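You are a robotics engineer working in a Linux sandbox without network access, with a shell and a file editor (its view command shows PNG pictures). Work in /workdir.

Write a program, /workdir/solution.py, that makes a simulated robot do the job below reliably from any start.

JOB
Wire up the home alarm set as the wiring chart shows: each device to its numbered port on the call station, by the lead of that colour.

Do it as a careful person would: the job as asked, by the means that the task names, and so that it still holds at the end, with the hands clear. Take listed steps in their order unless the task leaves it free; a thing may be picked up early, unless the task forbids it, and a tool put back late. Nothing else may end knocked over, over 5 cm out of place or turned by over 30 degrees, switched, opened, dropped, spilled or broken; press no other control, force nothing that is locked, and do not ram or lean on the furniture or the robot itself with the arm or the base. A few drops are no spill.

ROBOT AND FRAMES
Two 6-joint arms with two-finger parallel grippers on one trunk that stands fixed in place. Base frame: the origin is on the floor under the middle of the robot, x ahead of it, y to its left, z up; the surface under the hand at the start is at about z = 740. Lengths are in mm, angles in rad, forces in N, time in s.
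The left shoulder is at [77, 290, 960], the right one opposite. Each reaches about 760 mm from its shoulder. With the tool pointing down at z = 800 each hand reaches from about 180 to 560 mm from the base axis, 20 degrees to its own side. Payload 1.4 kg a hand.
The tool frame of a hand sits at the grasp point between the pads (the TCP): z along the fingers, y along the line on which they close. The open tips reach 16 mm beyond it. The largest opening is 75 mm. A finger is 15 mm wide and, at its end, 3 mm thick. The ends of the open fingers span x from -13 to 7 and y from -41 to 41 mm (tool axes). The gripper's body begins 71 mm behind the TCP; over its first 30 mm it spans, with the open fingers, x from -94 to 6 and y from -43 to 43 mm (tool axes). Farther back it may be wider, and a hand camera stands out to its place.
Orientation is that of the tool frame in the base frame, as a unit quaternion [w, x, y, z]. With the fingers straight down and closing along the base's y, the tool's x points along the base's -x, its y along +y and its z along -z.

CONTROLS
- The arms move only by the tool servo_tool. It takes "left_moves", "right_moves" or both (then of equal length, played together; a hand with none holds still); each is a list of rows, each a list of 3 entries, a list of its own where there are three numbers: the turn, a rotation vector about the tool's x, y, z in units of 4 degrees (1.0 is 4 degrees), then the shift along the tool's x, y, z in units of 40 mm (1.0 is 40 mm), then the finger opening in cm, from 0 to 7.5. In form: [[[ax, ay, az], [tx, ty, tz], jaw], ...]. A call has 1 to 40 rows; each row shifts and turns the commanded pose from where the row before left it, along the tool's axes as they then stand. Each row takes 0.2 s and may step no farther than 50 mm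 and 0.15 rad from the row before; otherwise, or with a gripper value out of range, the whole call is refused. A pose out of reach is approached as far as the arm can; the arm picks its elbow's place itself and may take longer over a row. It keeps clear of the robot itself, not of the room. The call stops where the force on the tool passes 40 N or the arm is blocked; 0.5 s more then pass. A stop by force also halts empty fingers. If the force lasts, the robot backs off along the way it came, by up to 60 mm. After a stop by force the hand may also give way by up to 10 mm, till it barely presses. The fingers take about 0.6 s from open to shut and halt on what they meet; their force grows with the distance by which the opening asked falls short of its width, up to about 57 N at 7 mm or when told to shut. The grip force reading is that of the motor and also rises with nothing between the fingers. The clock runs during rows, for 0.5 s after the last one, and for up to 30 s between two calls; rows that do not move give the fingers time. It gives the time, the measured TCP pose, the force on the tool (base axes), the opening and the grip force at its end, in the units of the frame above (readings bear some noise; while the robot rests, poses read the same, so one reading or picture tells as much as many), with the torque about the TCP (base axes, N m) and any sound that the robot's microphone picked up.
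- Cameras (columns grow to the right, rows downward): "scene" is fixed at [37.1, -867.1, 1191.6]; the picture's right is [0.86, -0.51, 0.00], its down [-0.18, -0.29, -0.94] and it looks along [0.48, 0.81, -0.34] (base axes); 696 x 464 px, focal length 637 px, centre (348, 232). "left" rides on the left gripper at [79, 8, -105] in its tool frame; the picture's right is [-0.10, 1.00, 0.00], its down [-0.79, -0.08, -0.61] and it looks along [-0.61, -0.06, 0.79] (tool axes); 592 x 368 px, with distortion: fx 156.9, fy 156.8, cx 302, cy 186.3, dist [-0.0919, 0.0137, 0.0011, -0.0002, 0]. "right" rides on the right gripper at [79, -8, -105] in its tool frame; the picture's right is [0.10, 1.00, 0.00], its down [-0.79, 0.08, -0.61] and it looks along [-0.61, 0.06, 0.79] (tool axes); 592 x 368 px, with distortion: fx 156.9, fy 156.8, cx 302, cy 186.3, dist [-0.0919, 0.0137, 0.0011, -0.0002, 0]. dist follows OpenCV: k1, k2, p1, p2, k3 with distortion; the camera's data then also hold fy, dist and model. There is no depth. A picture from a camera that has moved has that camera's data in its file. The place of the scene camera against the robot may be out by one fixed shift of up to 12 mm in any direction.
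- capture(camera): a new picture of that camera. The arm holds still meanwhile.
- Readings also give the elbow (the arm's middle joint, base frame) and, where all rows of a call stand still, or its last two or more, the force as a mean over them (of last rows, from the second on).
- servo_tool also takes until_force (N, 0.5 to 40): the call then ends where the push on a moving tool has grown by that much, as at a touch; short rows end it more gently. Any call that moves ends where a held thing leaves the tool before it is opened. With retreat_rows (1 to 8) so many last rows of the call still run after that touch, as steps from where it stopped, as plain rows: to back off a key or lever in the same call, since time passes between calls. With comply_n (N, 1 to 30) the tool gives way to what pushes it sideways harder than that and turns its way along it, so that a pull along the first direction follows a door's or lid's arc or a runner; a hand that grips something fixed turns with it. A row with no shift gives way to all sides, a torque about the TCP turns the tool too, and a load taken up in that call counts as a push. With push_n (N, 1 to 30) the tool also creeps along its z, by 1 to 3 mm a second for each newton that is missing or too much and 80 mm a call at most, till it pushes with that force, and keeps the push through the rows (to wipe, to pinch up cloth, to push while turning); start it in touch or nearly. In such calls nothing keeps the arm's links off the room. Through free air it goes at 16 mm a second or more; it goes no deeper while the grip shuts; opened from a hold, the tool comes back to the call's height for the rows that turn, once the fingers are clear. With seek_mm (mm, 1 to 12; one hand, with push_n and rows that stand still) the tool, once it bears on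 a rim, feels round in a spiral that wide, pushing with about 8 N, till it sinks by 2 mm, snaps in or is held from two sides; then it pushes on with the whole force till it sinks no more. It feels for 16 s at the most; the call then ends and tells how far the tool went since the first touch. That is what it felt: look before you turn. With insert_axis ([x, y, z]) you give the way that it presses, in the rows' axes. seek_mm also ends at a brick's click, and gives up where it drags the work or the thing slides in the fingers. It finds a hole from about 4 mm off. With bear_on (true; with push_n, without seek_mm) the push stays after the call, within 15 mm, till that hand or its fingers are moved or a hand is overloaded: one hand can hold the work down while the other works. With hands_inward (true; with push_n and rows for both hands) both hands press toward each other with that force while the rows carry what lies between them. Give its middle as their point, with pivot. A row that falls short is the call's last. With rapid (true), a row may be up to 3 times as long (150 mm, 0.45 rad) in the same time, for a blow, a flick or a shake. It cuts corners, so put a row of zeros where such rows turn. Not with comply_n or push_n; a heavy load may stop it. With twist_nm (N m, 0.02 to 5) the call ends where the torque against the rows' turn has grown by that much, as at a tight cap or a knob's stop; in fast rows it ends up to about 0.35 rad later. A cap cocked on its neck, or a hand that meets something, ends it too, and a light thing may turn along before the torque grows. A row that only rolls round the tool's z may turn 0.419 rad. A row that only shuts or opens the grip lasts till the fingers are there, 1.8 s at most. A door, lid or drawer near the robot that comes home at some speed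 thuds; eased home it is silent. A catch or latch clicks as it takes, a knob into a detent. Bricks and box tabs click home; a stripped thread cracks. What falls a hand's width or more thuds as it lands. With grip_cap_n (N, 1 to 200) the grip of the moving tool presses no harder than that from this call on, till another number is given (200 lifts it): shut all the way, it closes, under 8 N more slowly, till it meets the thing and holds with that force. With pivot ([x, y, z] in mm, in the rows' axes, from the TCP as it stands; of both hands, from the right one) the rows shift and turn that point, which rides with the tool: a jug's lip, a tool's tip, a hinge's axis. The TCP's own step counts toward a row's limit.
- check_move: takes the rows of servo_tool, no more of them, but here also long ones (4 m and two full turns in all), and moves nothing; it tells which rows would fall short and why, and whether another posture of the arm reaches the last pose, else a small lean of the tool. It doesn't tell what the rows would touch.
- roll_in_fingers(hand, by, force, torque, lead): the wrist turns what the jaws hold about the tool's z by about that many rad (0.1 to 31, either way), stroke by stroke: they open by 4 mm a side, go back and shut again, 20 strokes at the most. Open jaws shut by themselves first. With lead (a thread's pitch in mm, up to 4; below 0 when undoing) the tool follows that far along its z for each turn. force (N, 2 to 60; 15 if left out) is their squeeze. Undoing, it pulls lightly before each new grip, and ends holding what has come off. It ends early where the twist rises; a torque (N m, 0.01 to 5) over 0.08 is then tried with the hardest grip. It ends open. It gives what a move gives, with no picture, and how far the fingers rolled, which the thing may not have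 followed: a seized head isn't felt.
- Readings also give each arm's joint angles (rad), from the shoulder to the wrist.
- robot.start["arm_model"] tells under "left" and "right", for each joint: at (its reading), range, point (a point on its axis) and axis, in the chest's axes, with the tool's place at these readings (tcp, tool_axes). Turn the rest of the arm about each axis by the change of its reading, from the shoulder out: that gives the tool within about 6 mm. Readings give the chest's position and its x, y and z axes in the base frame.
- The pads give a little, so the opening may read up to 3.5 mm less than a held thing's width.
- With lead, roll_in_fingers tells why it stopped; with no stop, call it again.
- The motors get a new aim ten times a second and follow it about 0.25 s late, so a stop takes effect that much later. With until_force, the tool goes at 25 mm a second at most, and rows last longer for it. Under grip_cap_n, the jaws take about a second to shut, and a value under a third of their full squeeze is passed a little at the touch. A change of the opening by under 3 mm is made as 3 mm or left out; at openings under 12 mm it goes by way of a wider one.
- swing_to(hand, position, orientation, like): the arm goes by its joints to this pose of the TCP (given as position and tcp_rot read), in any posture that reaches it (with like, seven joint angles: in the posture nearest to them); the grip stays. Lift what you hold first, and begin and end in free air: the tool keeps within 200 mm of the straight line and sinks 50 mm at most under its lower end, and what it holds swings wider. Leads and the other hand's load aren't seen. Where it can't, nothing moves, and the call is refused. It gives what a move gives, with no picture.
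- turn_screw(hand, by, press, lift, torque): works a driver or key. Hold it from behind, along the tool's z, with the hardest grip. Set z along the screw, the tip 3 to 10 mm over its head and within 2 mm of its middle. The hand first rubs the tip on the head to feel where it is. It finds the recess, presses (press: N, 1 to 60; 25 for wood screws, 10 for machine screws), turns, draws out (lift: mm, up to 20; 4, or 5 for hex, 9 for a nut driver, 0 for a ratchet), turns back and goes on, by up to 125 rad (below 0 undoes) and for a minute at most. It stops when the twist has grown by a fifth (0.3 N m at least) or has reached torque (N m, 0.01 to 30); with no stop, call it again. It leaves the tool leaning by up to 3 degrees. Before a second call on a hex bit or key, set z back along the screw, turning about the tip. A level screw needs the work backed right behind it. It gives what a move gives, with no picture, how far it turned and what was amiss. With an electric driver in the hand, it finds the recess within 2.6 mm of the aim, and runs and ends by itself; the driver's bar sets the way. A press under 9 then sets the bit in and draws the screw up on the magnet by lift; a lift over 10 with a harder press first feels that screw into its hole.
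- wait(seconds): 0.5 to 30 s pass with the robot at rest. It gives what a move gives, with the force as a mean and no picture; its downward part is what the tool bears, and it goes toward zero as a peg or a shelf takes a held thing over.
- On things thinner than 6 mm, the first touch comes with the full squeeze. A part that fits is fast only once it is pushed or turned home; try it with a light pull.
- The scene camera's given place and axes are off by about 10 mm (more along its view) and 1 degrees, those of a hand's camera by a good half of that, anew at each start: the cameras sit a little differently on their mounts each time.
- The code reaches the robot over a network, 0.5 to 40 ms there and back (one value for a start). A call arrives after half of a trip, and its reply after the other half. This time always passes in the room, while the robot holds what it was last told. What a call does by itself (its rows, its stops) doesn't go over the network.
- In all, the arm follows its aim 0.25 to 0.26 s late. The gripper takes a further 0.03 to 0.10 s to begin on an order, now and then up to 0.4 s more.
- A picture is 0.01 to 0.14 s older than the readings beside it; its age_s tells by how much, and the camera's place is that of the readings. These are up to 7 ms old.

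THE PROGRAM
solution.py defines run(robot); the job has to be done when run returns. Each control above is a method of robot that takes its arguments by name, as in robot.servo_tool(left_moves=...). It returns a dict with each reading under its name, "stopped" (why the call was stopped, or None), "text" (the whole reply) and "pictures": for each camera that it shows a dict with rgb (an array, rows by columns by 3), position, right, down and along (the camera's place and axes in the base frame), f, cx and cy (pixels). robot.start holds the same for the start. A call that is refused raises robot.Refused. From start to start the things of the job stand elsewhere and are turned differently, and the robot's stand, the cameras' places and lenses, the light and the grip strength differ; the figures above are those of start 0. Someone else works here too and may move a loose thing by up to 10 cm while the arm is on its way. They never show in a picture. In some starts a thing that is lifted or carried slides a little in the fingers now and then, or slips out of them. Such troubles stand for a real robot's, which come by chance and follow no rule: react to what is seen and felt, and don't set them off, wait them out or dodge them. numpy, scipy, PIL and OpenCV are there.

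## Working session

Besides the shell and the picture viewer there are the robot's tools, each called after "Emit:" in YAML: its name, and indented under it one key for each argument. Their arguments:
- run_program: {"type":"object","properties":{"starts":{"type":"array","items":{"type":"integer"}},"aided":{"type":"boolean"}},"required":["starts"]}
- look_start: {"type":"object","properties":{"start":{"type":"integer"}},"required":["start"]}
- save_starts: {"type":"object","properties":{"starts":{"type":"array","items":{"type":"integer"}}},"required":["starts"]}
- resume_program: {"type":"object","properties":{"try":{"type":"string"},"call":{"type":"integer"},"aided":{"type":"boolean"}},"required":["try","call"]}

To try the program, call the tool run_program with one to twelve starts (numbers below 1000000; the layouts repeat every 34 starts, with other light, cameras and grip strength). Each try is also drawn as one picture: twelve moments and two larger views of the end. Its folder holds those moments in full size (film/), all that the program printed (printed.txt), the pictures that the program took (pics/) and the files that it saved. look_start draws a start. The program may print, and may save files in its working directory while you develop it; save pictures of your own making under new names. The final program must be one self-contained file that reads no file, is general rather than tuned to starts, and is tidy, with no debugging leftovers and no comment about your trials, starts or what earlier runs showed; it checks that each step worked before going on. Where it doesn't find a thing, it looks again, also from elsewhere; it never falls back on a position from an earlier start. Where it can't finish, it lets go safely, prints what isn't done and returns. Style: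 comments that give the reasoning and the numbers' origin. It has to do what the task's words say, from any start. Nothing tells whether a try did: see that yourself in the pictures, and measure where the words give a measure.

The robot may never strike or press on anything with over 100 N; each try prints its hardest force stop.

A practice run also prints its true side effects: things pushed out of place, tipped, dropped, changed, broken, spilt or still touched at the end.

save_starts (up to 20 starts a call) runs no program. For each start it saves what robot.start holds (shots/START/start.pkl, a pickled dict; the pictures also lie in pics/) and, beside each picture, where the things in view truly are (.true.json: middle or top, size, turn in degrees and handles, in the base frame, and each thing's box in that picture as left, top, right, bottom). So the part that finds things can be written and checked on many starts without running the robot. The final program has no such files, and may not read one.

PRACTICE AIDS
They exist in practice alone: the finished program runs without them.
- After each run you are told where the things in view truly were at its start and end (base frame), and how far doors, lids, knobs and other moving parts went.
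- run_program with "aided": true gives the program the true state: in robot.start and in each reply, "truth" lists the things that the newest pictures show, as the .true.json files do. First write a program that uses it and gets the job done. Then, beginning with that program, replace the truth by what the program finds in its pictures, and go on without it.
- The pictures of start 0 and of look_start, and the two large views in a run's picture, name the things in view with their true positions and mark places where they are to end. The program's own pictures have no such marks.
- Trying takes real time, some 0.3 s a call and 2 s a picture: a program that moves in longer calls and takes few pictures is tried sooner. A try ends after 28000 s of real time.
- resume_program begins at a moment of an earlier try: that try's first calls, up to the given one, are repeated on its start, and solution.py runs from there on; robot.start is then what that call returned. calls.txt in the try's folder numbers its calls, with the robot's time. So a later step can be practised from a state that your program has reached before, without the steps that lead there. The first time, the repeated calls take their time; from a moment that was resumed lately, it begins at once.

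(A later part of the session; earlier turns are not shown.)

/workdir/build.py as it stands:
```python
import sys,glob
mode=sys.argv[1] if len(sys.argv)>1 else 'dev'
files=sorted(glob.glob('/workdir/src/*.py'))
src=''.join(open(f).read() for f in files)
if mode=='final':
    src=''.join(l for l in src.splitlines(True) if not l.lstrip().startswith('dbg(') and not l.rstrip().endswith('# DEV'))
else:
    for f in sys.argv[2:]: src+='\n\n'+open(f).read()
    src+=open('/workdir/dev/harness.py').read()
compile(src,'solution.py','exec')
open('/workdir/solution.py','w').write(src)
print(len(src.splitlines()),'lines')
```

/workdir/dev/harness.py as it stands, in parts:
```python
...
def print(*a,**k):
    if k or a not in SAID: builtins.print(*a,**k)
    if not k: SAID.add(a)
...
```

Emit:
resume_program:
  try: "037_start3406"
  call: 18

```text
start 3406: the program ran to its end; ended at 23 s after 0 calls; force stops 0; side effects: alarm red lead b is still touched; picture: runs/040_start3406/film.png
truly, at the start (base frame, mm): green lead middle [478.0, 435.0, 743.0]; green plug middle [585.0, 455.0, 746.0], turned -94.0 degrees; green plug middle [582.0, 403.0, 746.0], turned -94.0 degrees; red lead middle [299.0, 335.0, 742.0]; red plug middle [408.0, 346.0, 746.0], turned -98.0 degrees; red plug middle [401.0, 295.0, 746.0], turned -98.0 degrees; yellow lead middle [254.0, -273.0, 738.0]; yellow plug middle [360.0, -249.0, 746.0], turned -91.0 degrees; yellow plug middle [359.0, -301.0, 746.0], turned -91.0 degrees; blue lead middle [516.0, -317.0, 743.0]; blue plug middle [624.0, -340.0, 746.0], turned -120.0 degrees; blue plug middle [598.0, -385.0, 746.0], turned -120.0 degrees; medicine cup middle [370.0, -540.0, 760.0], turned -90.0 degrees; air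 filter middle [395.0, -640.0, 754.0], turned -90.0 degrees; mist baffle middle [475.0, -530.0, 754.0], turned -90.0 degrees
truly, at the end (base frame, mm): green lead middle [478.0, 435.0, 743.0]; green plug middle [585.0, 455.0, 746.0], turned -94.0 degrees; green plug middle [582.0, 403.0, 746.0], turned -94.0 degrees; red lead middle [299.0, 335.0, 742.0]; red plug middle [408.0, 346.0, 746.0], turned -98.0 degrees; red plug middle [400.0, 294.0, 746.0], turned -99.0 degrees; yellow lead middle [254.0, -273.0, 738.0]; yellow plug middle [360.0, -249.0, 746.0], turned -91.0 degrees; yellow plug middle [359.0, -301.0, 746.0], turned -91.0 degrees; blue lead middle [516.0, -317.0, 743.0]; blue plug middle [624.0, -340.0, 746.0], turned -120.0 degrees; blue plug middle [598.0, -385.0, 746.0], turned -120.0 degrees; medicine cup middle [370.0, -540.0, 760.0], turned -90.0 degrees; mist baffle middle [475.0, -530.0, 754.0], turned -90.0 degrees; air filter middle [395.0, -640.0, 754.0], turned -90.0 degrees; chestnut bar middle [495.0, 680.0, 748.0], turned -2.0 degrees
None | time: 23.1
left_position: [384.2, 296.1, 753.8]
left_tcp_rot: [0.375, 0.046, 0.924, -0.054]
left_force: [0.1, -0.6, -0.4]
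left_mean force: [0.02, 0.23, 0.09]
left_ft_torque: [-0.03, 0.01, -0.01]
left_grip_width: 10.4
left_finger_force: 56.9
left_joint angles: [-0.068, 0.421, 0.0, 2.71, -0.749, 1.391, -0.094]
left_elbow: [187.0, 308.9, 1201.1]
right_position: [310.0, -377.2, 968.4]
right_tcp_rot: [0.085, -0.002, 0.996, 0.004]
right_force: [2.8, -2.1, 1.4]
right_mean force: [2.89, -1.17, 1.17]
right_ft_torque: [-0.05, 0.07, 0.01]
right_grip_width: 75.1
right_finger_force: 0.0
right_joint angles: [-0.288, -0.028, 0.0, 1.883, 1.126, 1.515, -0.286]
right_elbow: [72.3, -303.9, 1224.0]
left joints
```

Emit:
resume_program:
  try: "037_start3406"
  call: 160

```text
start 3406: the program ran to its end; ended at 236 s after 0 calls; force stops 1, the hardest at 40 N; side effects: none; picture: runs/041_start3406/film.png
truly, at the start (base frame, mm): green lead middle [478.0, 435.0, 743.0]; green plug middle [585.0, 455.0, 746.0], turned -94.0 degrees; green plug middle [582.0, 403.0, 746.0], turned -94.0 degrees; red lead middle [299.0, 335.0, 742.0]; red plug middle [408.0, 346.0, 746.0], turned -98.0 degrees; red plug middle [401.0, 295.0, 746.0], turned -98.0 degrees; yellow lead middle [254.0, -273.0, 738.0]; yellow plug middle [360.0, -249.0, 746.0], turned -91.0 degrees; yellow plug middle [359.0, -301.0, 746.0], turned -91.0 degrees; blue lead middle [516.0, -317.0, 743.0]; blue plug middle [624.0, -340.0, 746.0], turned -120.0 degrees; blue plug middle [598.0, -385.0, 746.0], turned -120.0 degrees; medicine cup middle [370.0, -540.0, 760.0], turned -90.0 degrees; air filter middle [395.0, -640.0, 754.0], turned -90.0 degrees; mist baffle middle [475.0, -530.0, 754.0], turned -90.0 degrees
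truly, at the end (base frame, mm): green lead middle [385.0, 131.0, 766.0]; green plug middle [463.0, 22.0, 774.0], turned -91.0 degrees; green plug middle [463.0, 238.0, 774.0], turned -90.0 degrees; red lead middle [367.0, 109.0, 758.0]; red plug middle [463.0, 66.0, 774.0], turned -91.0 degrees; red plug middle [463.0, 150.0, 774.0], turned -90.0 degrees; yellow lead middle [254.0, -273.0, 738.0]; yellow plug middle [360.0, -249.0, 746.0], turned -91.0 degrees; yellow plug middle [359.0, -301.0, 746.0], turned -91.0 degrees; blue lead middle [516.0, -317.0, 743.0]; blue plug middle [624.0, -340.0, 746.0], turned -120.0 degrees; medicine cup middle [370.0, -540.0, 760.0], turned -90.0 degrees; mist baffle middle [475.0, -530.0, 754.0], turned -90.0 degrees; air filter middle [395.0, -640.0, 754.0], turned -90.0 degrees; wiring chart middle [726.0, -27.0, 873.0], turned -87.0 degrees; chestnut bar middle [495.0, 680.0, 748.0], turned -2.0 degrees
None | time: 236.1
left_position: [277.1, 365.6, 971.9]
left_tcp_rot: [0.088, -0.03, 0.995, -0.026]
left_force: [0.1, -1.0, -2.5]
left_ft_torque: [0.06, 0.0, 0.04]
left_grip_width: 75.1
left_finger_force: 0.0
left_joint angles: [-0.318, -0.154, 0.0, 1.983, 1.159, 1.473, -0.251]
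left_elbow: [41.1, 294.0, 1221.0]
right_position: [341.9, -249.4, 757.6]
right_tcp_rot: [0.368, 0.013, 0.93, -0.005]
right_force: [0.3, 1.1, 3.2]
right_ft_torque: [-0.02, 0.05, -0.05]
right_grip_width: 30.2
right_finger_force: 0.1
right_joint angles: [0.258, 0.323, 0.0, 2.845, -0.759, 1.765, 0.211]
right_elbow: [161.0, -273.1, 1210.0]
right joints allow a turn about the tool's z of: [1.92, -2.443]
chest position: [0.0, -0.0,
```

```bash
cd /workdir && cat > solution.py <<'EOF'
def run(robot):
    s = robot.start
    print(s.get("stopped"), "|", s["time"], s["left_position"], s["left_force"], s["left_joint angles"], s["right_position"], s["right_force"])
EOF
```

```text
(no output)
```

Emit:
resume_program:
  try: "037_start3406"
  call: 44

```text
start 3406: the program ran to its end; ended at 65 s after 0 calls; force stops 0; side effects: none; picture: runs/042_start3406/film.png
truly, at the start (base frame, mm): green lead middle [478.0, 435.0, 743.0]; green plug middle [585.0, 455.0, 746.0], turned -94.0 degrees; green plug middle [582.0, 403.0, 746.0], turned -94.0 degrees; red lead middle [299.0, 335.0, 742.0]; red plug middle [408.0, 346.0, 746.0], turned -98.0 degrees; red plug middle [401.0, 295.0, 746.0], turned -98.0 degrees; yellow lead middle [254.0, -273.0, 738.0]; yellow plug middle [360.0, -249.0, 746.0], turned -91.0 degrees; yellow plug middle [359.0, -301.0, 746.0], turned -91.0 degrees; blue lead middle [516.0, -317.0, 743.0]; blue plug middle [624.0, -340.0, 746.0], turned -120.0 degrees; blue plug middle [598.0, -385.0, 746.0], turned -120.0 degrees; medicine cup middle [370.0, -540.0, 760.0], turned -90.0 degrees; air filter middle [395.0, -640.0, 754.0], turned -90.0 degrees; mist baffle middle [475.0, -530.0, 754.0], turned -90.0 degrees
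truly, at the end (base frame, mm): green lead middle [478.0, 435.0, 743.0]; green plug middle [585.0, 455.0, 746.0], turned -94.0 degrees; green plug middle [582.0, 403.0, 746.0], turned -94.0 degrees; red lead middle [347.0, 212.0, 751.0]; red plug middle [407.0, 339.0, 746.0], turned -43.0 degrees; red plug middle [463.0, 150.0, 774.0], turned -90.0 degrees; yellow lead middle [254.0, -273.0, 738.0]; yellow plug middle [360.0, -249.0, 746.0], turned -91.0 degrees; yellow plug middle [359.0, -301.0, 746.0], turned -91.0 degrees; blue lead middle [516.0, -317.0, 743.0]; blue plug middle [624.0, -340.0, 746.0], turned -120.0 degrees; blue plug middle [598.0, -385.0, 746.0], turned -120.0 degrees; medicine cup middle [370.0, -540.0, 760.0], turned -90.0 degrees; mist baffle middle [475.0, -530.0, 754.0], turned -90.0 degrees; air filter middle [395.0, -640.0, 754.0], turned -90.0 degrees; chestnut bar middle [495.0, 680.0, 748.0], turned -2.0 degrees
None | 65.0 [398.0, 327.6, 751.5] [-5.5, -0.5, 6.4] [0.11, 0.468, 0.0, 2.466, -0.295, 2.152, 0.826] [309.2, -376.6, 968.2] [1.5, -0.6, 0.7]
```

Emit:
resume_program:
  try: "037_start3406"
  call: 123

```text
start 3406: the program ran to its end; ended at 179 s after 0 calls; force stops 1, the hardest at 40 N; side effects: none; picture: runs/043_start3406/film.png
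truly, at the start (base frame, mm): green lead middle [478.0, 435.0, 743.0]; green plug middle [585.0, 455.0, 746.0], turned -94.0 degrees; green plug middle [582.0, 403.0, 746.0], turned -94.0 degrees; red lead middle [299.0, 335.0, 742.0]; red plug middle [408.0, 346.0, 746.0], turned -98.0 degrees; red plug middle [401.0, 295.0, 746.0], turned -98.0 degrees; yellow lead middle [254.0, -273.0, 738.0]; yellow plug middle [360.0, -249.0, 746.0], turned -91.0 degrees; yellow plug middle [359.0, -301.0, 746.0], turned -91.0 degrees; blue lead middle [516.0, -317.0, 743.0]; blue plug middle [624.0, -340.0, 746.0], turned -120.0 degrees; blue plug middle [598.0, -385.0, 746.0], turned -120.0 degrees; medicine cup middle [370.0, -540.0, 760.0], turned -90.0 degrees; air filter middle [395.0, -640.0, 754.0], turned -90.0 degrees; mist baffle middle [475.0, -530.0, 754.0], turned -90.0 degrees
truly, at the end (base frame, mm): green lead middle [340.0, 275.0, 751.0]; green plug middle [402.0, 383.0, 746.0], turned -51.0 degrees; green plug middle [463.0, 238.0, 774.0], turned -90.0 degrees; red lead middle [367.0, 109.0, 758.0]; red plug middle [463.0, 66.0, 774.0], turned -91.0 degrees; red plug middle [463.0, 150.0, 774.0], turned -90.0 degrees; yellow lead middle [254.0, -273.0, 738.0]; yellow plug middle [360.0, -249.0, 746.0], turned -91.0 degrees; yellow plug middle [359.0, -301.0, 746.0], turned -91.0 degrees; blue lead middle [516.0, -317.0, 743.0]; blue plug middle [624.0, -340.0, 746.0], turned -120.0 degrees; blue plug middle [598.0, -385.0, 746.0], turned -120.0 degrees; medicine cup middle [370.0, -540.0, 760.0], turned -90.0 degrees; mist baffle middle [475.0, -530.0, 754.0], turned -90.0 degrees; chestnut bar middle [495.0, 680.0, 748.0], turned -2.0 degrees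; air filter middle [395.0, -640.0, 754.0], turned -90.0 degrees
None | 178.9 [393.5, 376.3, 752.3] [-0.6, -1.0, 4.8] [-0.115, 0.449, 0.0, 2.59, -0.585, 1.916, 0.475] [309.3, -376.2, 968.7] [-0.3, 0.2, 0.2]
```

Emit:
resume_program:
  try: "037_start3406"
  call: 93

```text
start 3406: the program ran to its end; ended at 135 s after 0 calls; force stops 1, the hardest at 40 N; side effects: none; picture: runs/044_start3406/film.png
truly, at the start (base frame, mm): green lead middle [478.0, 435.0, 743.0]; green plug middle [585.0, 455.0, 746.0], turned -94.0 degrees; green plug middle [582.0, 403.0, 746.0], turned -94.0 degrees; red lead middle [299.0, 335.0, 742.0]; red plug middle [408.0, 346.0, 746.0], turned -98.0 degrees; red plug middle [401.0, 295.0, 746.0], turned -98.0 degrees; yellow lead middle [254.0, -273.0, 738.0]; yellow plug middle [360.0, -249.0, 746.0], turned -91.0 degrees; yellow plug middle [359.0, -301.0, 746.0], turned -91.0 degrees; blue lead middle [516.0, -317.0, 743.0]; blue plug middle [624.0, -340.0, 746.0], turned -120.0 degrees; blue plug middle [598.0, -385.0, 746.0], turned -120.0 degrees; medicine cup middle [370.0, -540.0, 760.0], turned -90.0 degrees; air filter middle [395.0, -640.0, 754.0], turned -90.0 degrees; mist baffle middle [475.0, -530.0, 754.0], turned -90.0 degrees
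truly, at the end (base frame, mm): green lead middle [304.0, 310.0, 742.0]; green plug middle [402.0, 384.0, 746.0], turned -62.0 degrees; green plug middle [405.0, 297.0, 746.0], turned -72.0 degrees; red lead middle [367.0, 109.0, 758.0]; red plug middle [463.0, 66.0, 774.0], turned -91.0 degrees; red plug middle [463.0, 150.0, 774.0], turned -90.0 degrees; yellow lead middle [254.0, -273.0, 738.0]; yellow plug middle [360.0, -249.0, 746.0], turned -91.0 degrees; yellow plug middle [359.0, -301.0, 746.0], turned -91.0 degrees; blue lead middle [516.0, -317.0, 743.0]; blue plug middle [624.0, -340.0, 746.0], turned -120.0 degrees; blue plug middle [598.0, -385.0, 746.0], turned -120.0 degrees; medicine cup middle [370.0, -540.0, 760.0], turned -90.0 degrees; mist baffle middle [475.0, -530.0, 754.0], turned -90.0 degrees; air filter middle [395.0, -640.0, 754.0], turned -90.0 degrees; chestnut bar middle [495.0, 680.0, 748.0], turned -2.0 degrees
stopped in row 4 (left hand): the force on the tool passed its limit at 40 N (the readings are from after the stop); the commanded pose is now the measured one | 134.6 [389.8, 292.9, 752.3] [-1.8, -1.2, 3.0] [0.103, 0.424, 0.0, 2.658, -0.658, 1.826, 0.36] [309.2, -376.3, 968.6] [-0.2, 0.2, 0.2]
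```

```bash
cd /workdir && python build.py final && md5sum solution.py final_v10.py
```

```text
1270 lines
755d70643f701a4cbcfc8e537b88f28b  solution.py
755d70643f701a4cbcfc8e537b88f28b  final_v10.py
```

Emit:
run_program:
  starts: [6812,6813,6814,6815,6816,6817,6818,6819,6820,6821,6822]
  aided: false

```text
start 6812: the program ran to its end; ended at 440 s after 300 calls; force stops 0; side effects: none; picture: runs/045_start6812/film.png
truly, at the start (base frame, mm): green lead middle [460.0, 355.0, 743.0]; green plug middle [562.0, 391.0, 746.0], turned -84.0 degrees; green plug middle [567.0, 340.0, 746.0], turned -84.0 degrees; red lead middle [322.0, 321.0, 743.0]; red plug middle [426.0, 290.0, 746.0], turned -121.0 degrees; red plug middle [400.0, 246.0, 746.0], turned -121.0 degrees; yellow lead middle [315.0, -297.0, 743.0]; yellow plug middle [418.0, -260.0, 746.0], turned -84.0 degrees; yellow plug middle [423.0, -311.0, 746.0], turned -84.0 degrees; blue lead middle [611.0, -321.0, 743.0]; blue plug middle [719.0, -314.0, 746.0], turned -100.0 degrees; blue plug middle [710.0, -365.0, 746.0], turned -100.0 degrees
truly, at the end (base frame, mm): green lead middle [387.0, 130.0, 766.0]; green plug middle [463.0, 22.0, 774.0], turned -90.0 degrees; green plug middle [463.0, 238.0, 774.0], turned -90.0 degrees; red lead middle [367.0, 108.0, 759.0]; red plug middle [463.0, 66.0, 774.0], turned -90.0 degrees; red plug middle [463.0, 150.0, 774.0], turned -90.0 degrees; yellow lead middle [366.0, -101.0, 759.0]; yellow plug middle [463.0, -138.0, 774.0], turned -90.0 degrees; yellow plug middle [463.0, -66.0, 774.0], turned -90.0 degrees; blue lead middle [384.0, -124.0, 766.0]; blue plug middle [463.0, -225.0, 774.0], turned -90.0 degrees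; blue plug middle [463.0, -22.0, 774.0], turned -90.0 degrees; medicine cup middle [370.0, -540.0, 760.0], turned -90.0 degrees; mist baffle middle [475.0, -530.0, 754.0], turned -90.0 degrees; air filter middle [395.0, -640.0, 754.0], turned -90.0 degrees; chestnut bar middle [495.0, 680.0, 748.0], turned -2.0 degrees
All eight plugs are home.

start 6813: the program ran to its end; ended at 546 s after 338 calls; force stops 0; side effects: none; picture: runs/045_start6813/film.png
truly, at the start (base frame, mm): green lead middle [597.0, 399.0, 743.0]; red lead middle [360.0, 330.0, 743.0]; red plug middle [431.0, 413.0, 746.0], turned -54.0 degrees; red plug middle [461.0, 371.0, 746.0], turned -54.0 degrees; yellow lead middle [360.0, -291.0, 743.0]; yellow plug middle [466.0, -268.0, 746.0], turned -91.0 degrees; yellow plug middle [465.0, -319.0, 746.0], turned -91.0 degrees; blue lead middle [439.0, -357.0, 743.0]; blue plug middle [547.0, -342.0, 746.0], turned -96.0 degrees; blue plug middle [541.0, -394.0, 746.0], turned -96.0 degrees; medicine cup middle [420.0, -490.0, 760.0], turned -90.0 degrees
truly, at the end (base frame, mm): green lead middle [435.0, 181.0, 766.0]; green plug middle [513.0, 72.0, 774.0], turned -90.0 degrees; green plug middle [513.0, 288.0, 774.0], turned -90.0 degrees; red lead middle [418.0, 156.0, 759.0]; red plug middle [513.0, 116.0, 774.0], turned -90.0 degrees; red plug middle [513.0, 200.0, 774.0], turned -90.0 degrees; yellow lead middle [416.0, -52.0, 759.0]; yellow plug middle [513.0, -88.0, 774.0], turned -90.0 degrees; yellow plug middle [513.0, -16.0, 774.0], turned -89.0 degrees; blue lead middle [433.0, -74.0, 766.0]; blue plug middle [513.0, -175.0, 774.0], turned -90.0 degrees; blue plug middle [513.0, 28.0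, 774.0], turned -89.0 degrees; medicine cup middle [420.0, -490.0, 760.0], turned -90.0 degrees; mist baffle middle [525.0, -480.0, 754.0], turned -90.0 degrees; air filter middle [445.0, -590.0, 754.0], turned -90.0 degrees
All eight plugs are home.

start 6814: the program ran to its end; ended at 449 s after 302 calls; force stops 1, the hardest at 40 N; side effects: none; picture: runs/045_start6814/film.png
truly, at the start (base frame, mm): green lead middle [498.0, 411.0, 743.0]; green plug middle [606.0, 396.0, 746.0], turned -112.0 degrees; red lead middle [293.0, 192.0, 742.0]; red plug middle [378.0, 260.0, 746.0], turned -65.0 degrees; red plug middle [400.0, 213.0, 746.0], turned -65.0 degrees; yellow lead middle [313.0, -326.0, 743.0]; yellow plug middle [399.0, -260.0, 746.0], turned -66.0 degrees; yellow plug middle [420.0, -307.0, 746.0], turned -66.0 degrees; blue lead middle [599.0, -353.0, 743.0]; blue plug middle [699.0, -310.0, 746.0], turned -81.0 degrees; blue plug middle [707.0, -362.0, 746.0], turned -81.0 degrees; wiring chart middle [704.0, -68.0, 873.0], turned -89.0 degrees
truly, at the end (base frame, mm): green lead middle [386.0, 130.0, 766.0]; green plug middle [463.0, 22.0, 774.0], turned -90.0 degrees; green plug middle [463.0, 238.0, 774.0], turned -90.0 degrees; red lead middle [368.0, 107.0, 758.0]; red plug middle [463.0, 66.0, 774.0], turned -90.0 degrees; red plug middle [463.0, 150.0, 774.0], turned -90.0 degrees; yellow lead middle [366.0, -103.0, 759.0]; yellow plug middle [463.0, -138.0, 774.0], turned -90.0 degrees; yellow plug middle [463.0, -66.0, 774.0], turned -90.0 degrees; blue lead middle [386.0, -124.0, 766.0]; blue plug middle [463.0, -225.0, 774.0], turned -90.0 degrees; blue plug middle [463.0, -22.0, 774.0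], turned -90.0 degrees; medicine cup middle [370.0, -540.0, 760.0], turned -90.0 degrees; mist baffle middle [475.0, -530.0, 754.0], turned -90.0 degrees; air filter middle [395.0, -640.0, 754.0], turned -90.0 degrees; chestnut bar middle [495.0, 680.0, 748.0], turned -2.0 degrees
All eight plugs are home.

start 6815: the program ran to its end; ended at 467 s after 312 calls; force stops 0; side effects: none; picture: runs/045_start6815/film.png
truly, at the start (base frame, mm): green lead middle [545.0, 365.0, 743.0]; red lead middle [319.0, 304.0, 743.0]; red plug middle [428.0, 309.0, 746.0], turned -101.0 degrees; red plug middle [418.0, 259.0, 746.0], turned -101.0 degrees; yellow lead middle [291.0, -245.0, 742.0]; yellow plug middle [400.0, -250.0, 746.0], turned -106.0 degrees; yellow plug middle [386.0, -300.0, 746.0], turned -106.0 degrees; blue lead middle [593.0, -294.0, 743.0]; blue plug middle [706.0, -288.0, 746.0], turned -119.0 degrees; blue plug middle [681.0, -334.0, 746.0], turned -119.0 degrees; medicine cup middle [370.0, -540.0, 760.0], turned -90.0 degrees; air filter middle [395.0, -640.0, 754.0], turned -90.0 degrees; mist baffle middle [475.0, -530.0, 754.0], turned -90.0 degrees; chestnut bar middle [495.0, 680.0, 748.0], turned -2.0 degrees
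truly, at the end (base frame, mm): green lead middle [386.0, 130.0, 766.0]; green plug middle [463.0, 22.0, 774.0], turned -90.0 degrees; green plug middle [463.0, 238.0, 774.0], turned -90.0 degrees; red lead middle [367.0, 108.0, 759.0]; red plug middle [463.0, 66.0, 774.0], turned -90.0 degrees; red plug middle [463.0, 150.0, 774.0], turned -90.0 degrees; yellow lead middle [366.0, -100.0, 759.0]; yellow plug middle [463.0, -138.0, 774.0], turned -90.0 degrees; yellow plug middle [463.0, -66.0, 774.0], turned -90.0 degrees; blue lead middle [399.0, -124.0, 767.0]; blue plug middle [463.0, -22.0, 774.0], turned -89.0 degrees; blue plug middle [463.0, -225.0, 774.0], turned -91.0 degrees; medicine cup middle [370.0, -540.0, 760.0], turned -90.0 degrees; mist baffle middle [475.0, -530.0, 754.0], turned -90.0 degrees; air filter middle [395.0, -640.0, 754.0], turned -90.0 degrees; chestnut bar middle [495.0, 680.0, 748.0], turned -2.0 degrees
All eight plugs are home.

start 6816: the program ran to its end; ended at 465 s after 313 calls; force stops 0; side effects: none; picture: runs/045_start6816/film.png
truly, at the start (base frame, mm): green lead middle [506.0, 322.0, 743.0]; green plug middle [593.0, 387.0, 746.0], turned -67.0 degrees; red lead middle [274.0, 241.0, 741.0]; red plug middle [380.0, 266.0, 746.0], turned -90.0 degrees; red plug middle [380.0, 214.0, 746.0], turned -90.0 degrees; yellow lead middle [406.0, -381.0, 743.0]; yellow plug middle [511.0, -352.0, 746.0], turned -89.0 degrees; yellow plug middle [512.0, -404.0, 746.0], turned -89.0 degrees; blue lead middle [529.0, -535.0, 743.0]; blue plug middle [615.0, -484.0, 746.0], turned -59.0 degrees; blue plug middle [642.0, -528.0, 746.0], turned -59.0 degrees; wiring chart middle [710.0, -149.0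, 873.0], turned -90.0 degrees
truly, at the end (base frame, mm): green lead middle [387.0, 80.0, 766.0]; green plug middle [463.0, -28.0, 774.0], turned -90.0 degrees; green plug middle [463.0, 188.0, 774.0], turned -90.0 degrees; red lead middle [368.0, 58.0, 759.0]; red plug middle [463.0, 16.0, 774.0], turned -90.0 degrees; red plug middle [463.0, 100.0, 774.0], turned -90.0 degrees; yellow lead middle [366.0, -148.0, 760.0]; yellow plug middle [463.0, -188.0, 774.0], turned -90.0 degrees; yellow plug middle [463.0, -116.0, 774.0], turned -90.0 degrees; blue lead middle [386.0, -173.0, 768.0]; blue plug middle [463.0, -275.0, 774.0], turned -90.0 degrees; blue plug middle [463.0, -72.0, 774.0], turned -90.0 degrees; medicine cup middle [370.0, -590.0, 760.0], turned -90.0 degrees; mist baffle middle [475.0, -580.0, 754.0], turned -90.0 degrees; air filter middle [395.0, -690.0, 754.0], turned -90.0 degrees; chestnut bar middle [495.0, 630.0, 748.0], turned -2.0 degrees
All eight plugs are home.

start 6817: the program ran to its end; ended at 468 s after 314 calls; force stops 0; side effects: none; picture: runs/045_start6817/film.png
truly, at the start (base frame, mm): green lead middle [529.0, 367.0, 743.0]; green plug middle [633.0, 399.0, 746.0], turned -87.0 degrees; green plug middle [636.0, 347.0, 746.0], turned -87.0 degrees; red lead middle [378.0, 398.0, 743.0]; red plug middle [479.0, 356.0, 746.0], turned -127.0 degrees; red plug middle [445.0, 313.0, 746.0], turned -127.0 degrees; yellow lead middle [321.0, -297.0, 743.0]; yellow plug middle [430.0, -300.0, 746.0], turned -105.0 degrees; yellow plug middle [416.0, -350.0, 746.0], turned -105.0 degrees; blue lead middle [588.0, -390.0, 743.0]; blue plug middle [697.0, -384.0, 746.0], turned -101.0 degrees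; blue plug middle [687.0, -435.0, 746.0], turned -101.0 degrees; wiring chart middle [730.0, 72.0, 873.0], turned -96.0 degrees
truly, at the end (base frame, mm): green lead middle [386.0, 131.0, 766.0]; green plug middle [463.0, 22.0, 774.0], turned -91.0 degrees; green plug middle [463.0, 238.0, 774.0], turned -90.0 degrees; red lead middle [367.0, 109.0, 758.0]; red plug middle [463.0, 66.0, 774.0], turned -91.0 degrees; red plug middle [463.0, 150.0, 774.0], turned -90.0 degrees; yellow lead middle [366.0, -103.0, 758.0]; yellow plug middle [463.0, -138.0, 774.0], turned -90.0 degrees; yellow plug middle [463.0, -66.0, 774.0], turned -89.0 degrees; blue lead middle [385.0, -123.0, 765.0]; blue plug middle [463.0, -225.0, 774.0], turned -90.0 degrees; blue plug middle [463.0, -22.0, 774.0], turned -89.0 degrees; medicine cup middle [370.0, -540.0, 760.0], turned -90.0 degrees; mist baffle middle [475.0, -530.0, 754.0], turned -90.0 degrees; air filter middle [395.0, -640.0, 754.0], turned -90.0 degrees; chestnut bar middle [495.0, 680.0, 748.0], turned -2.0 degrees
All eight plugs are home.

start 6818: the program ran to its end; ended at 484 s after 324 calls; force stops 0; side effects: none; picture: runs/045_start6818/film.png
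truly, at the start (base frame, mm): green lead middle [615.0, 342.0, 743.0]; green plug middle [722.0, 360.0, 746.0], turned -94.0 degrees; green plug middle [718.0, 308.0, 746.0], turned -94.0 degrees; red lead middle [366.0, 323.0, 743.0]; red plug middle [475.0, 320.0, 746.0], turned -105.0 degrees; red plug middle [462.0, 270.0, 746.0], turned -105.0 degrees; yellow lead middle [429.0, -374.0, 743.0]; yellow plug middle [538.0, -374.0, 746.0], turned -104.0 degrees; yellow plug middle [525.0, -425.0, 746.0], turned -104.0 degrees; blue lead middle [612.0, -530.0, 743.0]; blue plug middle [702.0, -469.0, 746.0], turned -70.0 degrees; blue plug middle [720.0, -518.0, 746.0], turned -70.0 degrees; chestnut bar middle [495.0, 630.0, 748.0], turned -2.0 degrees
truly, at the end (base frame, mm): green lead middle [384.0, 81.0, 766.0]; green plug middle [463.0, -28.0, 774.0], turned -90.0 degrees; green plug middle [463.0, 188.0, 774.0], turned -90.0 degrees; red lead middle [367.0, 59.0, 759.0]; red plug middle [463.0, 16.0, 774.0], turned -90.0 degrees; red plug middle [463.0, 100.0, 774.0], turned -90.0 degrees; yellow lead middle [366.0, -155.0, 761.0]; yellow plug middle [463.0, -188.0, 774.0], turned -90.0 degrees; yellow plug middle [463.0, -116.0, 774.0], turned -90.0 degrees; blue lead middle [384.0, -174.0, 766.0]; blue plug middle [463.0, -275.0, 774.0], turned -90.0 degrees; blue plug middle [463.0, -72.0, 774.0], turned -90.0 degrees; medicine cup middle [370.0, -590.0, 760.0], turned -90.0 degrees; mist baffle middle [475.0, -580.0, 754.0], turned -90.0 degrees; air filter middle [395.0, -690.0, 754.0], turned -90.0 degrees; chestnut bar middle [495.0, 630.0, 748.0], turned -2.0 degrees
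All eight plugs are home.

start 6819: the program ran to its end; ended at 566 s after 343 calls; force stops 0; side effects: none; picture: runs/045_start6819/film.png
truly, at the start (base frame, mm): green plug middle [689.0, 269.0, 746.0], turned -51.0 degrees; red lead middle [320.0, 243.0, 743.0]; red plug middle [426.0, 272.0, 746.0], turned -89.0 degrees; red plug middle [427.0, 220.0, 746.0], turned -89.0 degrees; yellow lead middle [271.0, -250.0, 741.0]; yellow plug middle [377.0, -273.0, 746.0], turned -115.0 degrees; yellow plug middle [355.0, -320.0, 746.0], turned -115.0 degrees; blue lead middle [611.0, -366.0, 743.0]; blue plug middle [713.0, -405.0, 746.0], turned -125.0 degrees; blue plug middle [684.0, -447.0, 746.0], turned -125.0 degrees; chestnut bar middle [495.0, 680.0, 748.0], turned -2.0 degrees
truly, at the end (base frame, mm): green lead middle [403.0, 133.0, 768.0]; green plug middle [463.0, 238.0, 774.0], turned -89.0 degrees; green plug middle [463.0, 22.0, 774.0], turned -91.0 degrees; red lead middle [367.0, 109.0, 758.0]; red plug middle [463.0, 66.0, 774.0], turned -90.0 degrees; red plug middle [463.0, 150.0, 774.0], turned -90.0 degrees; yellow lead middle [370.0, -91.0, 757.0]; yellow plug middle [463.0, -138.0, 774.0], turned -90.0 degrees; yellow plug middle [463.0, -66.0, 774.0], turned -90.0 degrees; blue lead middle [398.0, -118.0, 767.0]; blue plug middle [463.0, -22.0, 774.0], turned -89.0 degrees; blue plug middle [463.0, -225.0, 774.0], turned -91.0 degrees; medicine cup middle [370.0, -540.0, 760.0], turned -90.0 degrees; mist baffle middle [475.0, -530.0, 754.0], turned -90.0 degrees; air filter middle [395.0, -640.0, 754.0], turned -90.0 degrees; chestnut bar middle [495.0, 680.0, 748.0], turned -2.0 degrees
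All eight plugs are home.

start 6820: the program ran to its end; ended at 482 s after 329 calls; force stops 0; side effects: none; picture: runs/045_start6820/film.png
truly, at the start (base frame, mm): green lead middle [588.0, 270.0, 743.0]; green plug middle [693.0, 247.0, 746.0], turned -113.0 degrees; green plug middle [672.0, 199.0, 746.0], turned -113.0 degrees; red lead middle [433.0, 207.0, 743.0]; yellow lead middle [288.0, -293.0, 742.0]; yellow plug middle [397.0, -285.0, 746.0], turned -99.0 degrees; yellow plug middle [388.0, -336.0, 746.0], turned -99.0 degrees; blue lead middle [461.0, -397.0, 743.0]; blue plug middle [563.0, -439.0, 746.0], turned -128.0 degrees; blue plug middle [530.0, -479.0, 746.0], turned -128.0 degrees; chestnut bar middle [495.0, 580.0, 748.0], turned -2.0 degrees; balm box middle [620.0, 580.0, 749.0], turned 2.0 degrees
truly, at the end (base frame, mm): green lead middle [389.0, 30.0, 765.0]; green plug middle [463.0, -78.0, 774.0], turned -90.0 degrees; green plug middle [463.0, 138.0, 774.0], turned -90.0 degrees; red lead middle [367.0, 8.0, 759.0]; red plug middle [463.0, -34.0, 774.0], turned -90.0 degrees; red plug middle [463.0, 50.0, 774.0], turned -90.0 degrees; yellow lead middle [366.0, -200.0, 758.0]; yellow plug middle [463.0, -238.0, 774.0], turned -90.0 degrees; yellow plug middle [463.0, -166.0, 774.0], turned -90.0 degrees; blue lead middle [385.0, -224.0, 766.0]; blue plug middle [463.0, -325.0, 774.0], turned -90.0 degrees; blue plug middle [463.0, -122.0, 774.0], turned -90.0 degrees; medicine cup middle [370.0, -640.0, 760.0], turned -90.0 degrees; chestnut bar middle [495.0, 580.0, 748.0], turned -2.0 degrees; mist baffle middle [475.0, -630.0, 754.0], turned -90.0 degrees; air filter middle [395.0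, -740.0, 754.0], turned -90.0 degrees
truly, parts that move: red mailer right inner wall turns from 90 (shut) to 0 (open) degrees: 0 at the start, 0 to 0 on the way, 0 at the end
All eight plugs are home.

start 6821: the program ran to its end; ended at 485 s after 319 calls; force stops 0; side effects: none; picture: runs/045_start6821/film.png
truly, at the start (base frame, mm): green lead middle [609.0, 305.0, 743.0]; green plug middle [714.0, 321.0, 746.0], turned -91.0 degrees; green plug middle [713.0, 269.0, 746.0], turned -91.0 degrees; red lead middle [406.0, 391.0, 743.0]; red plug middle [511.0, 363.0, 746.0], turned -119.0 degrees; red plug middle [486.0, 317.0, 746.0], turned -119.0 degrees; yellow lead middle [297.0, -344.0, 742.0]; yellow plug middle [395.0, -296.0, 746.0], turned -78.0 degrees; yellow plug middle [406.0, -347.0, 746.0], turned -78.0 degrees; blue lead middle [452.0, -419.0, 743.0]; blue plug middle [552.0, -376.0, 746.0], turned -81.0 degrees; blue plug middle [561.0, -427.0, 746.0], turned -81.0 degrees
truly, at the end (base frame, mm): green lead middle [385.0, 129.0, 767.0]; green plug middle [463.0, 22.0, 774.0], turned -90.0 degrees; green plug middle [463.0, 238.0, 774.0], turned -89.0 degrees; red lead middle [367.0, 107.0, 759.0]; red plug middle [463.0, 66.0, 774.0], turned -90.0 degrees; red plug middle [463.0, 150.0, 774.0], turned -90.0 degrees; yellow lead middle [366.0, -101.0, 759.0]; yellow plug middle [463.0, -138.0, 774.0], turned -90.0 degrees; yellow plug middle [463.0, -66.0, 774.0], turned -90.0 degrees; blue lead middle [386.0, -123.0, 765.0]; blue plug middle [463.0, -225.0, 774.0], turned -90.0 degrees; blue plug middle [463.0, -22.0, 774.0], turned -90.0 degrees; medicine cup middle [370.0, -540.0, 760.0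], turned -90.0 degrees; mist baffle middle [475.0, -530.0, 754.0], turned -90.0 degrees; air filter middle [395.0, -640.0, 754.0], turned -90.0 degrees; chestnut bar middle [495.0, 680.0, 748.0], turned -2.0 degrees
All eight plugs are home.

start 6822: the program ran to its end; ended at 450 s after 295 calls; force stops 0; side effects: none; picture: runs/045_start6822/film.png
truly, at the start (base frame, mm): green lead middle [563.0, 365.0, 743.0]; green plug middle [666.0, 331.0, 746.0], turned -122.0 degrees; green plug middle [638.0, 287.0, 746.0], turned -122.0 degrees; red lead middle [271.0, 223.0, 741.0]; red plug middle [371.0, 266.0, 746.0], turned -81.0 degrees; red plug middle [380.0, 215.0, 746.0], turned -81.0 degrees; yellow lead middle [314.0, -326.0, 743.0]; yellow plug middle [421.0, -342.0, 746.0], turned -112.0 degrees; yellow plug middle [401.0, -390.0, 746.0], turned -112.0 degrees; blue lead middle [593.0, -479.0, 743.0]; blue plug middle [698.0, -507.0, 746.0], turned -119.0 degrees; blue plug middle [673.0, -552.0, 746.0], turned -119.0 degrees; wiring chart middle [733.0, -187.0, 873.0], turned -88.0 degrees
truly, at the end (base frame, mm): green lead middle [386.0, 30.0, 766.0]; green plug middle [463.0, -78.0, 774.0], turned -90.0 degrees; green plug middle [463.0, 138.0, 774.0], turned -90.0 degrees; red lead middle [367.0, 7.0, 759.0]; red plug middle [463.0, -34.0, 774.0], turned -90.0 degrees; red plug middle [463.0, 50.0, 774.0], turned -90.0 degrees; yellow lead middle [366.0, -200.0, 759.0]; yellow plug middle [463.0, -238.0, 774.0], turned -90.0 degrees; yellow plug middle [463.0, -166.0, 774.0], turned -90.0 degrees; blue lead middle [386.0, -223.0, 766.0]; blue plug middle [463.0, -325.0, 774.0], turned -90.0 degrees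; blue plug middle [463.0, -122.0, 774.0], turned -90.0 degrees; medicine cup middle [370.0, -640.0, 760.0], turned -90.0 degrees; chestnut bar middle [495.0, 580.0, 748.0], turned -2.0 degrees; mist baffle middle [475.0, -630.0, 754.0], turned -90.0 degrees; air filter middle [395.0, -740.0, 754.0], turned -90.0 degrees
All eight plugs are home.
```

```bash
cd /workdir && md5sum solution.py final_v10.py && ls runs | tail -4
```

```text
755d70643f701a4cbcfc8e537b88f28b  solution.py
755d70643f701a4cbcfc8e537b88f28b  final_v10.py
045_start6819
045_start6820
045_start6821
045_start6822
```

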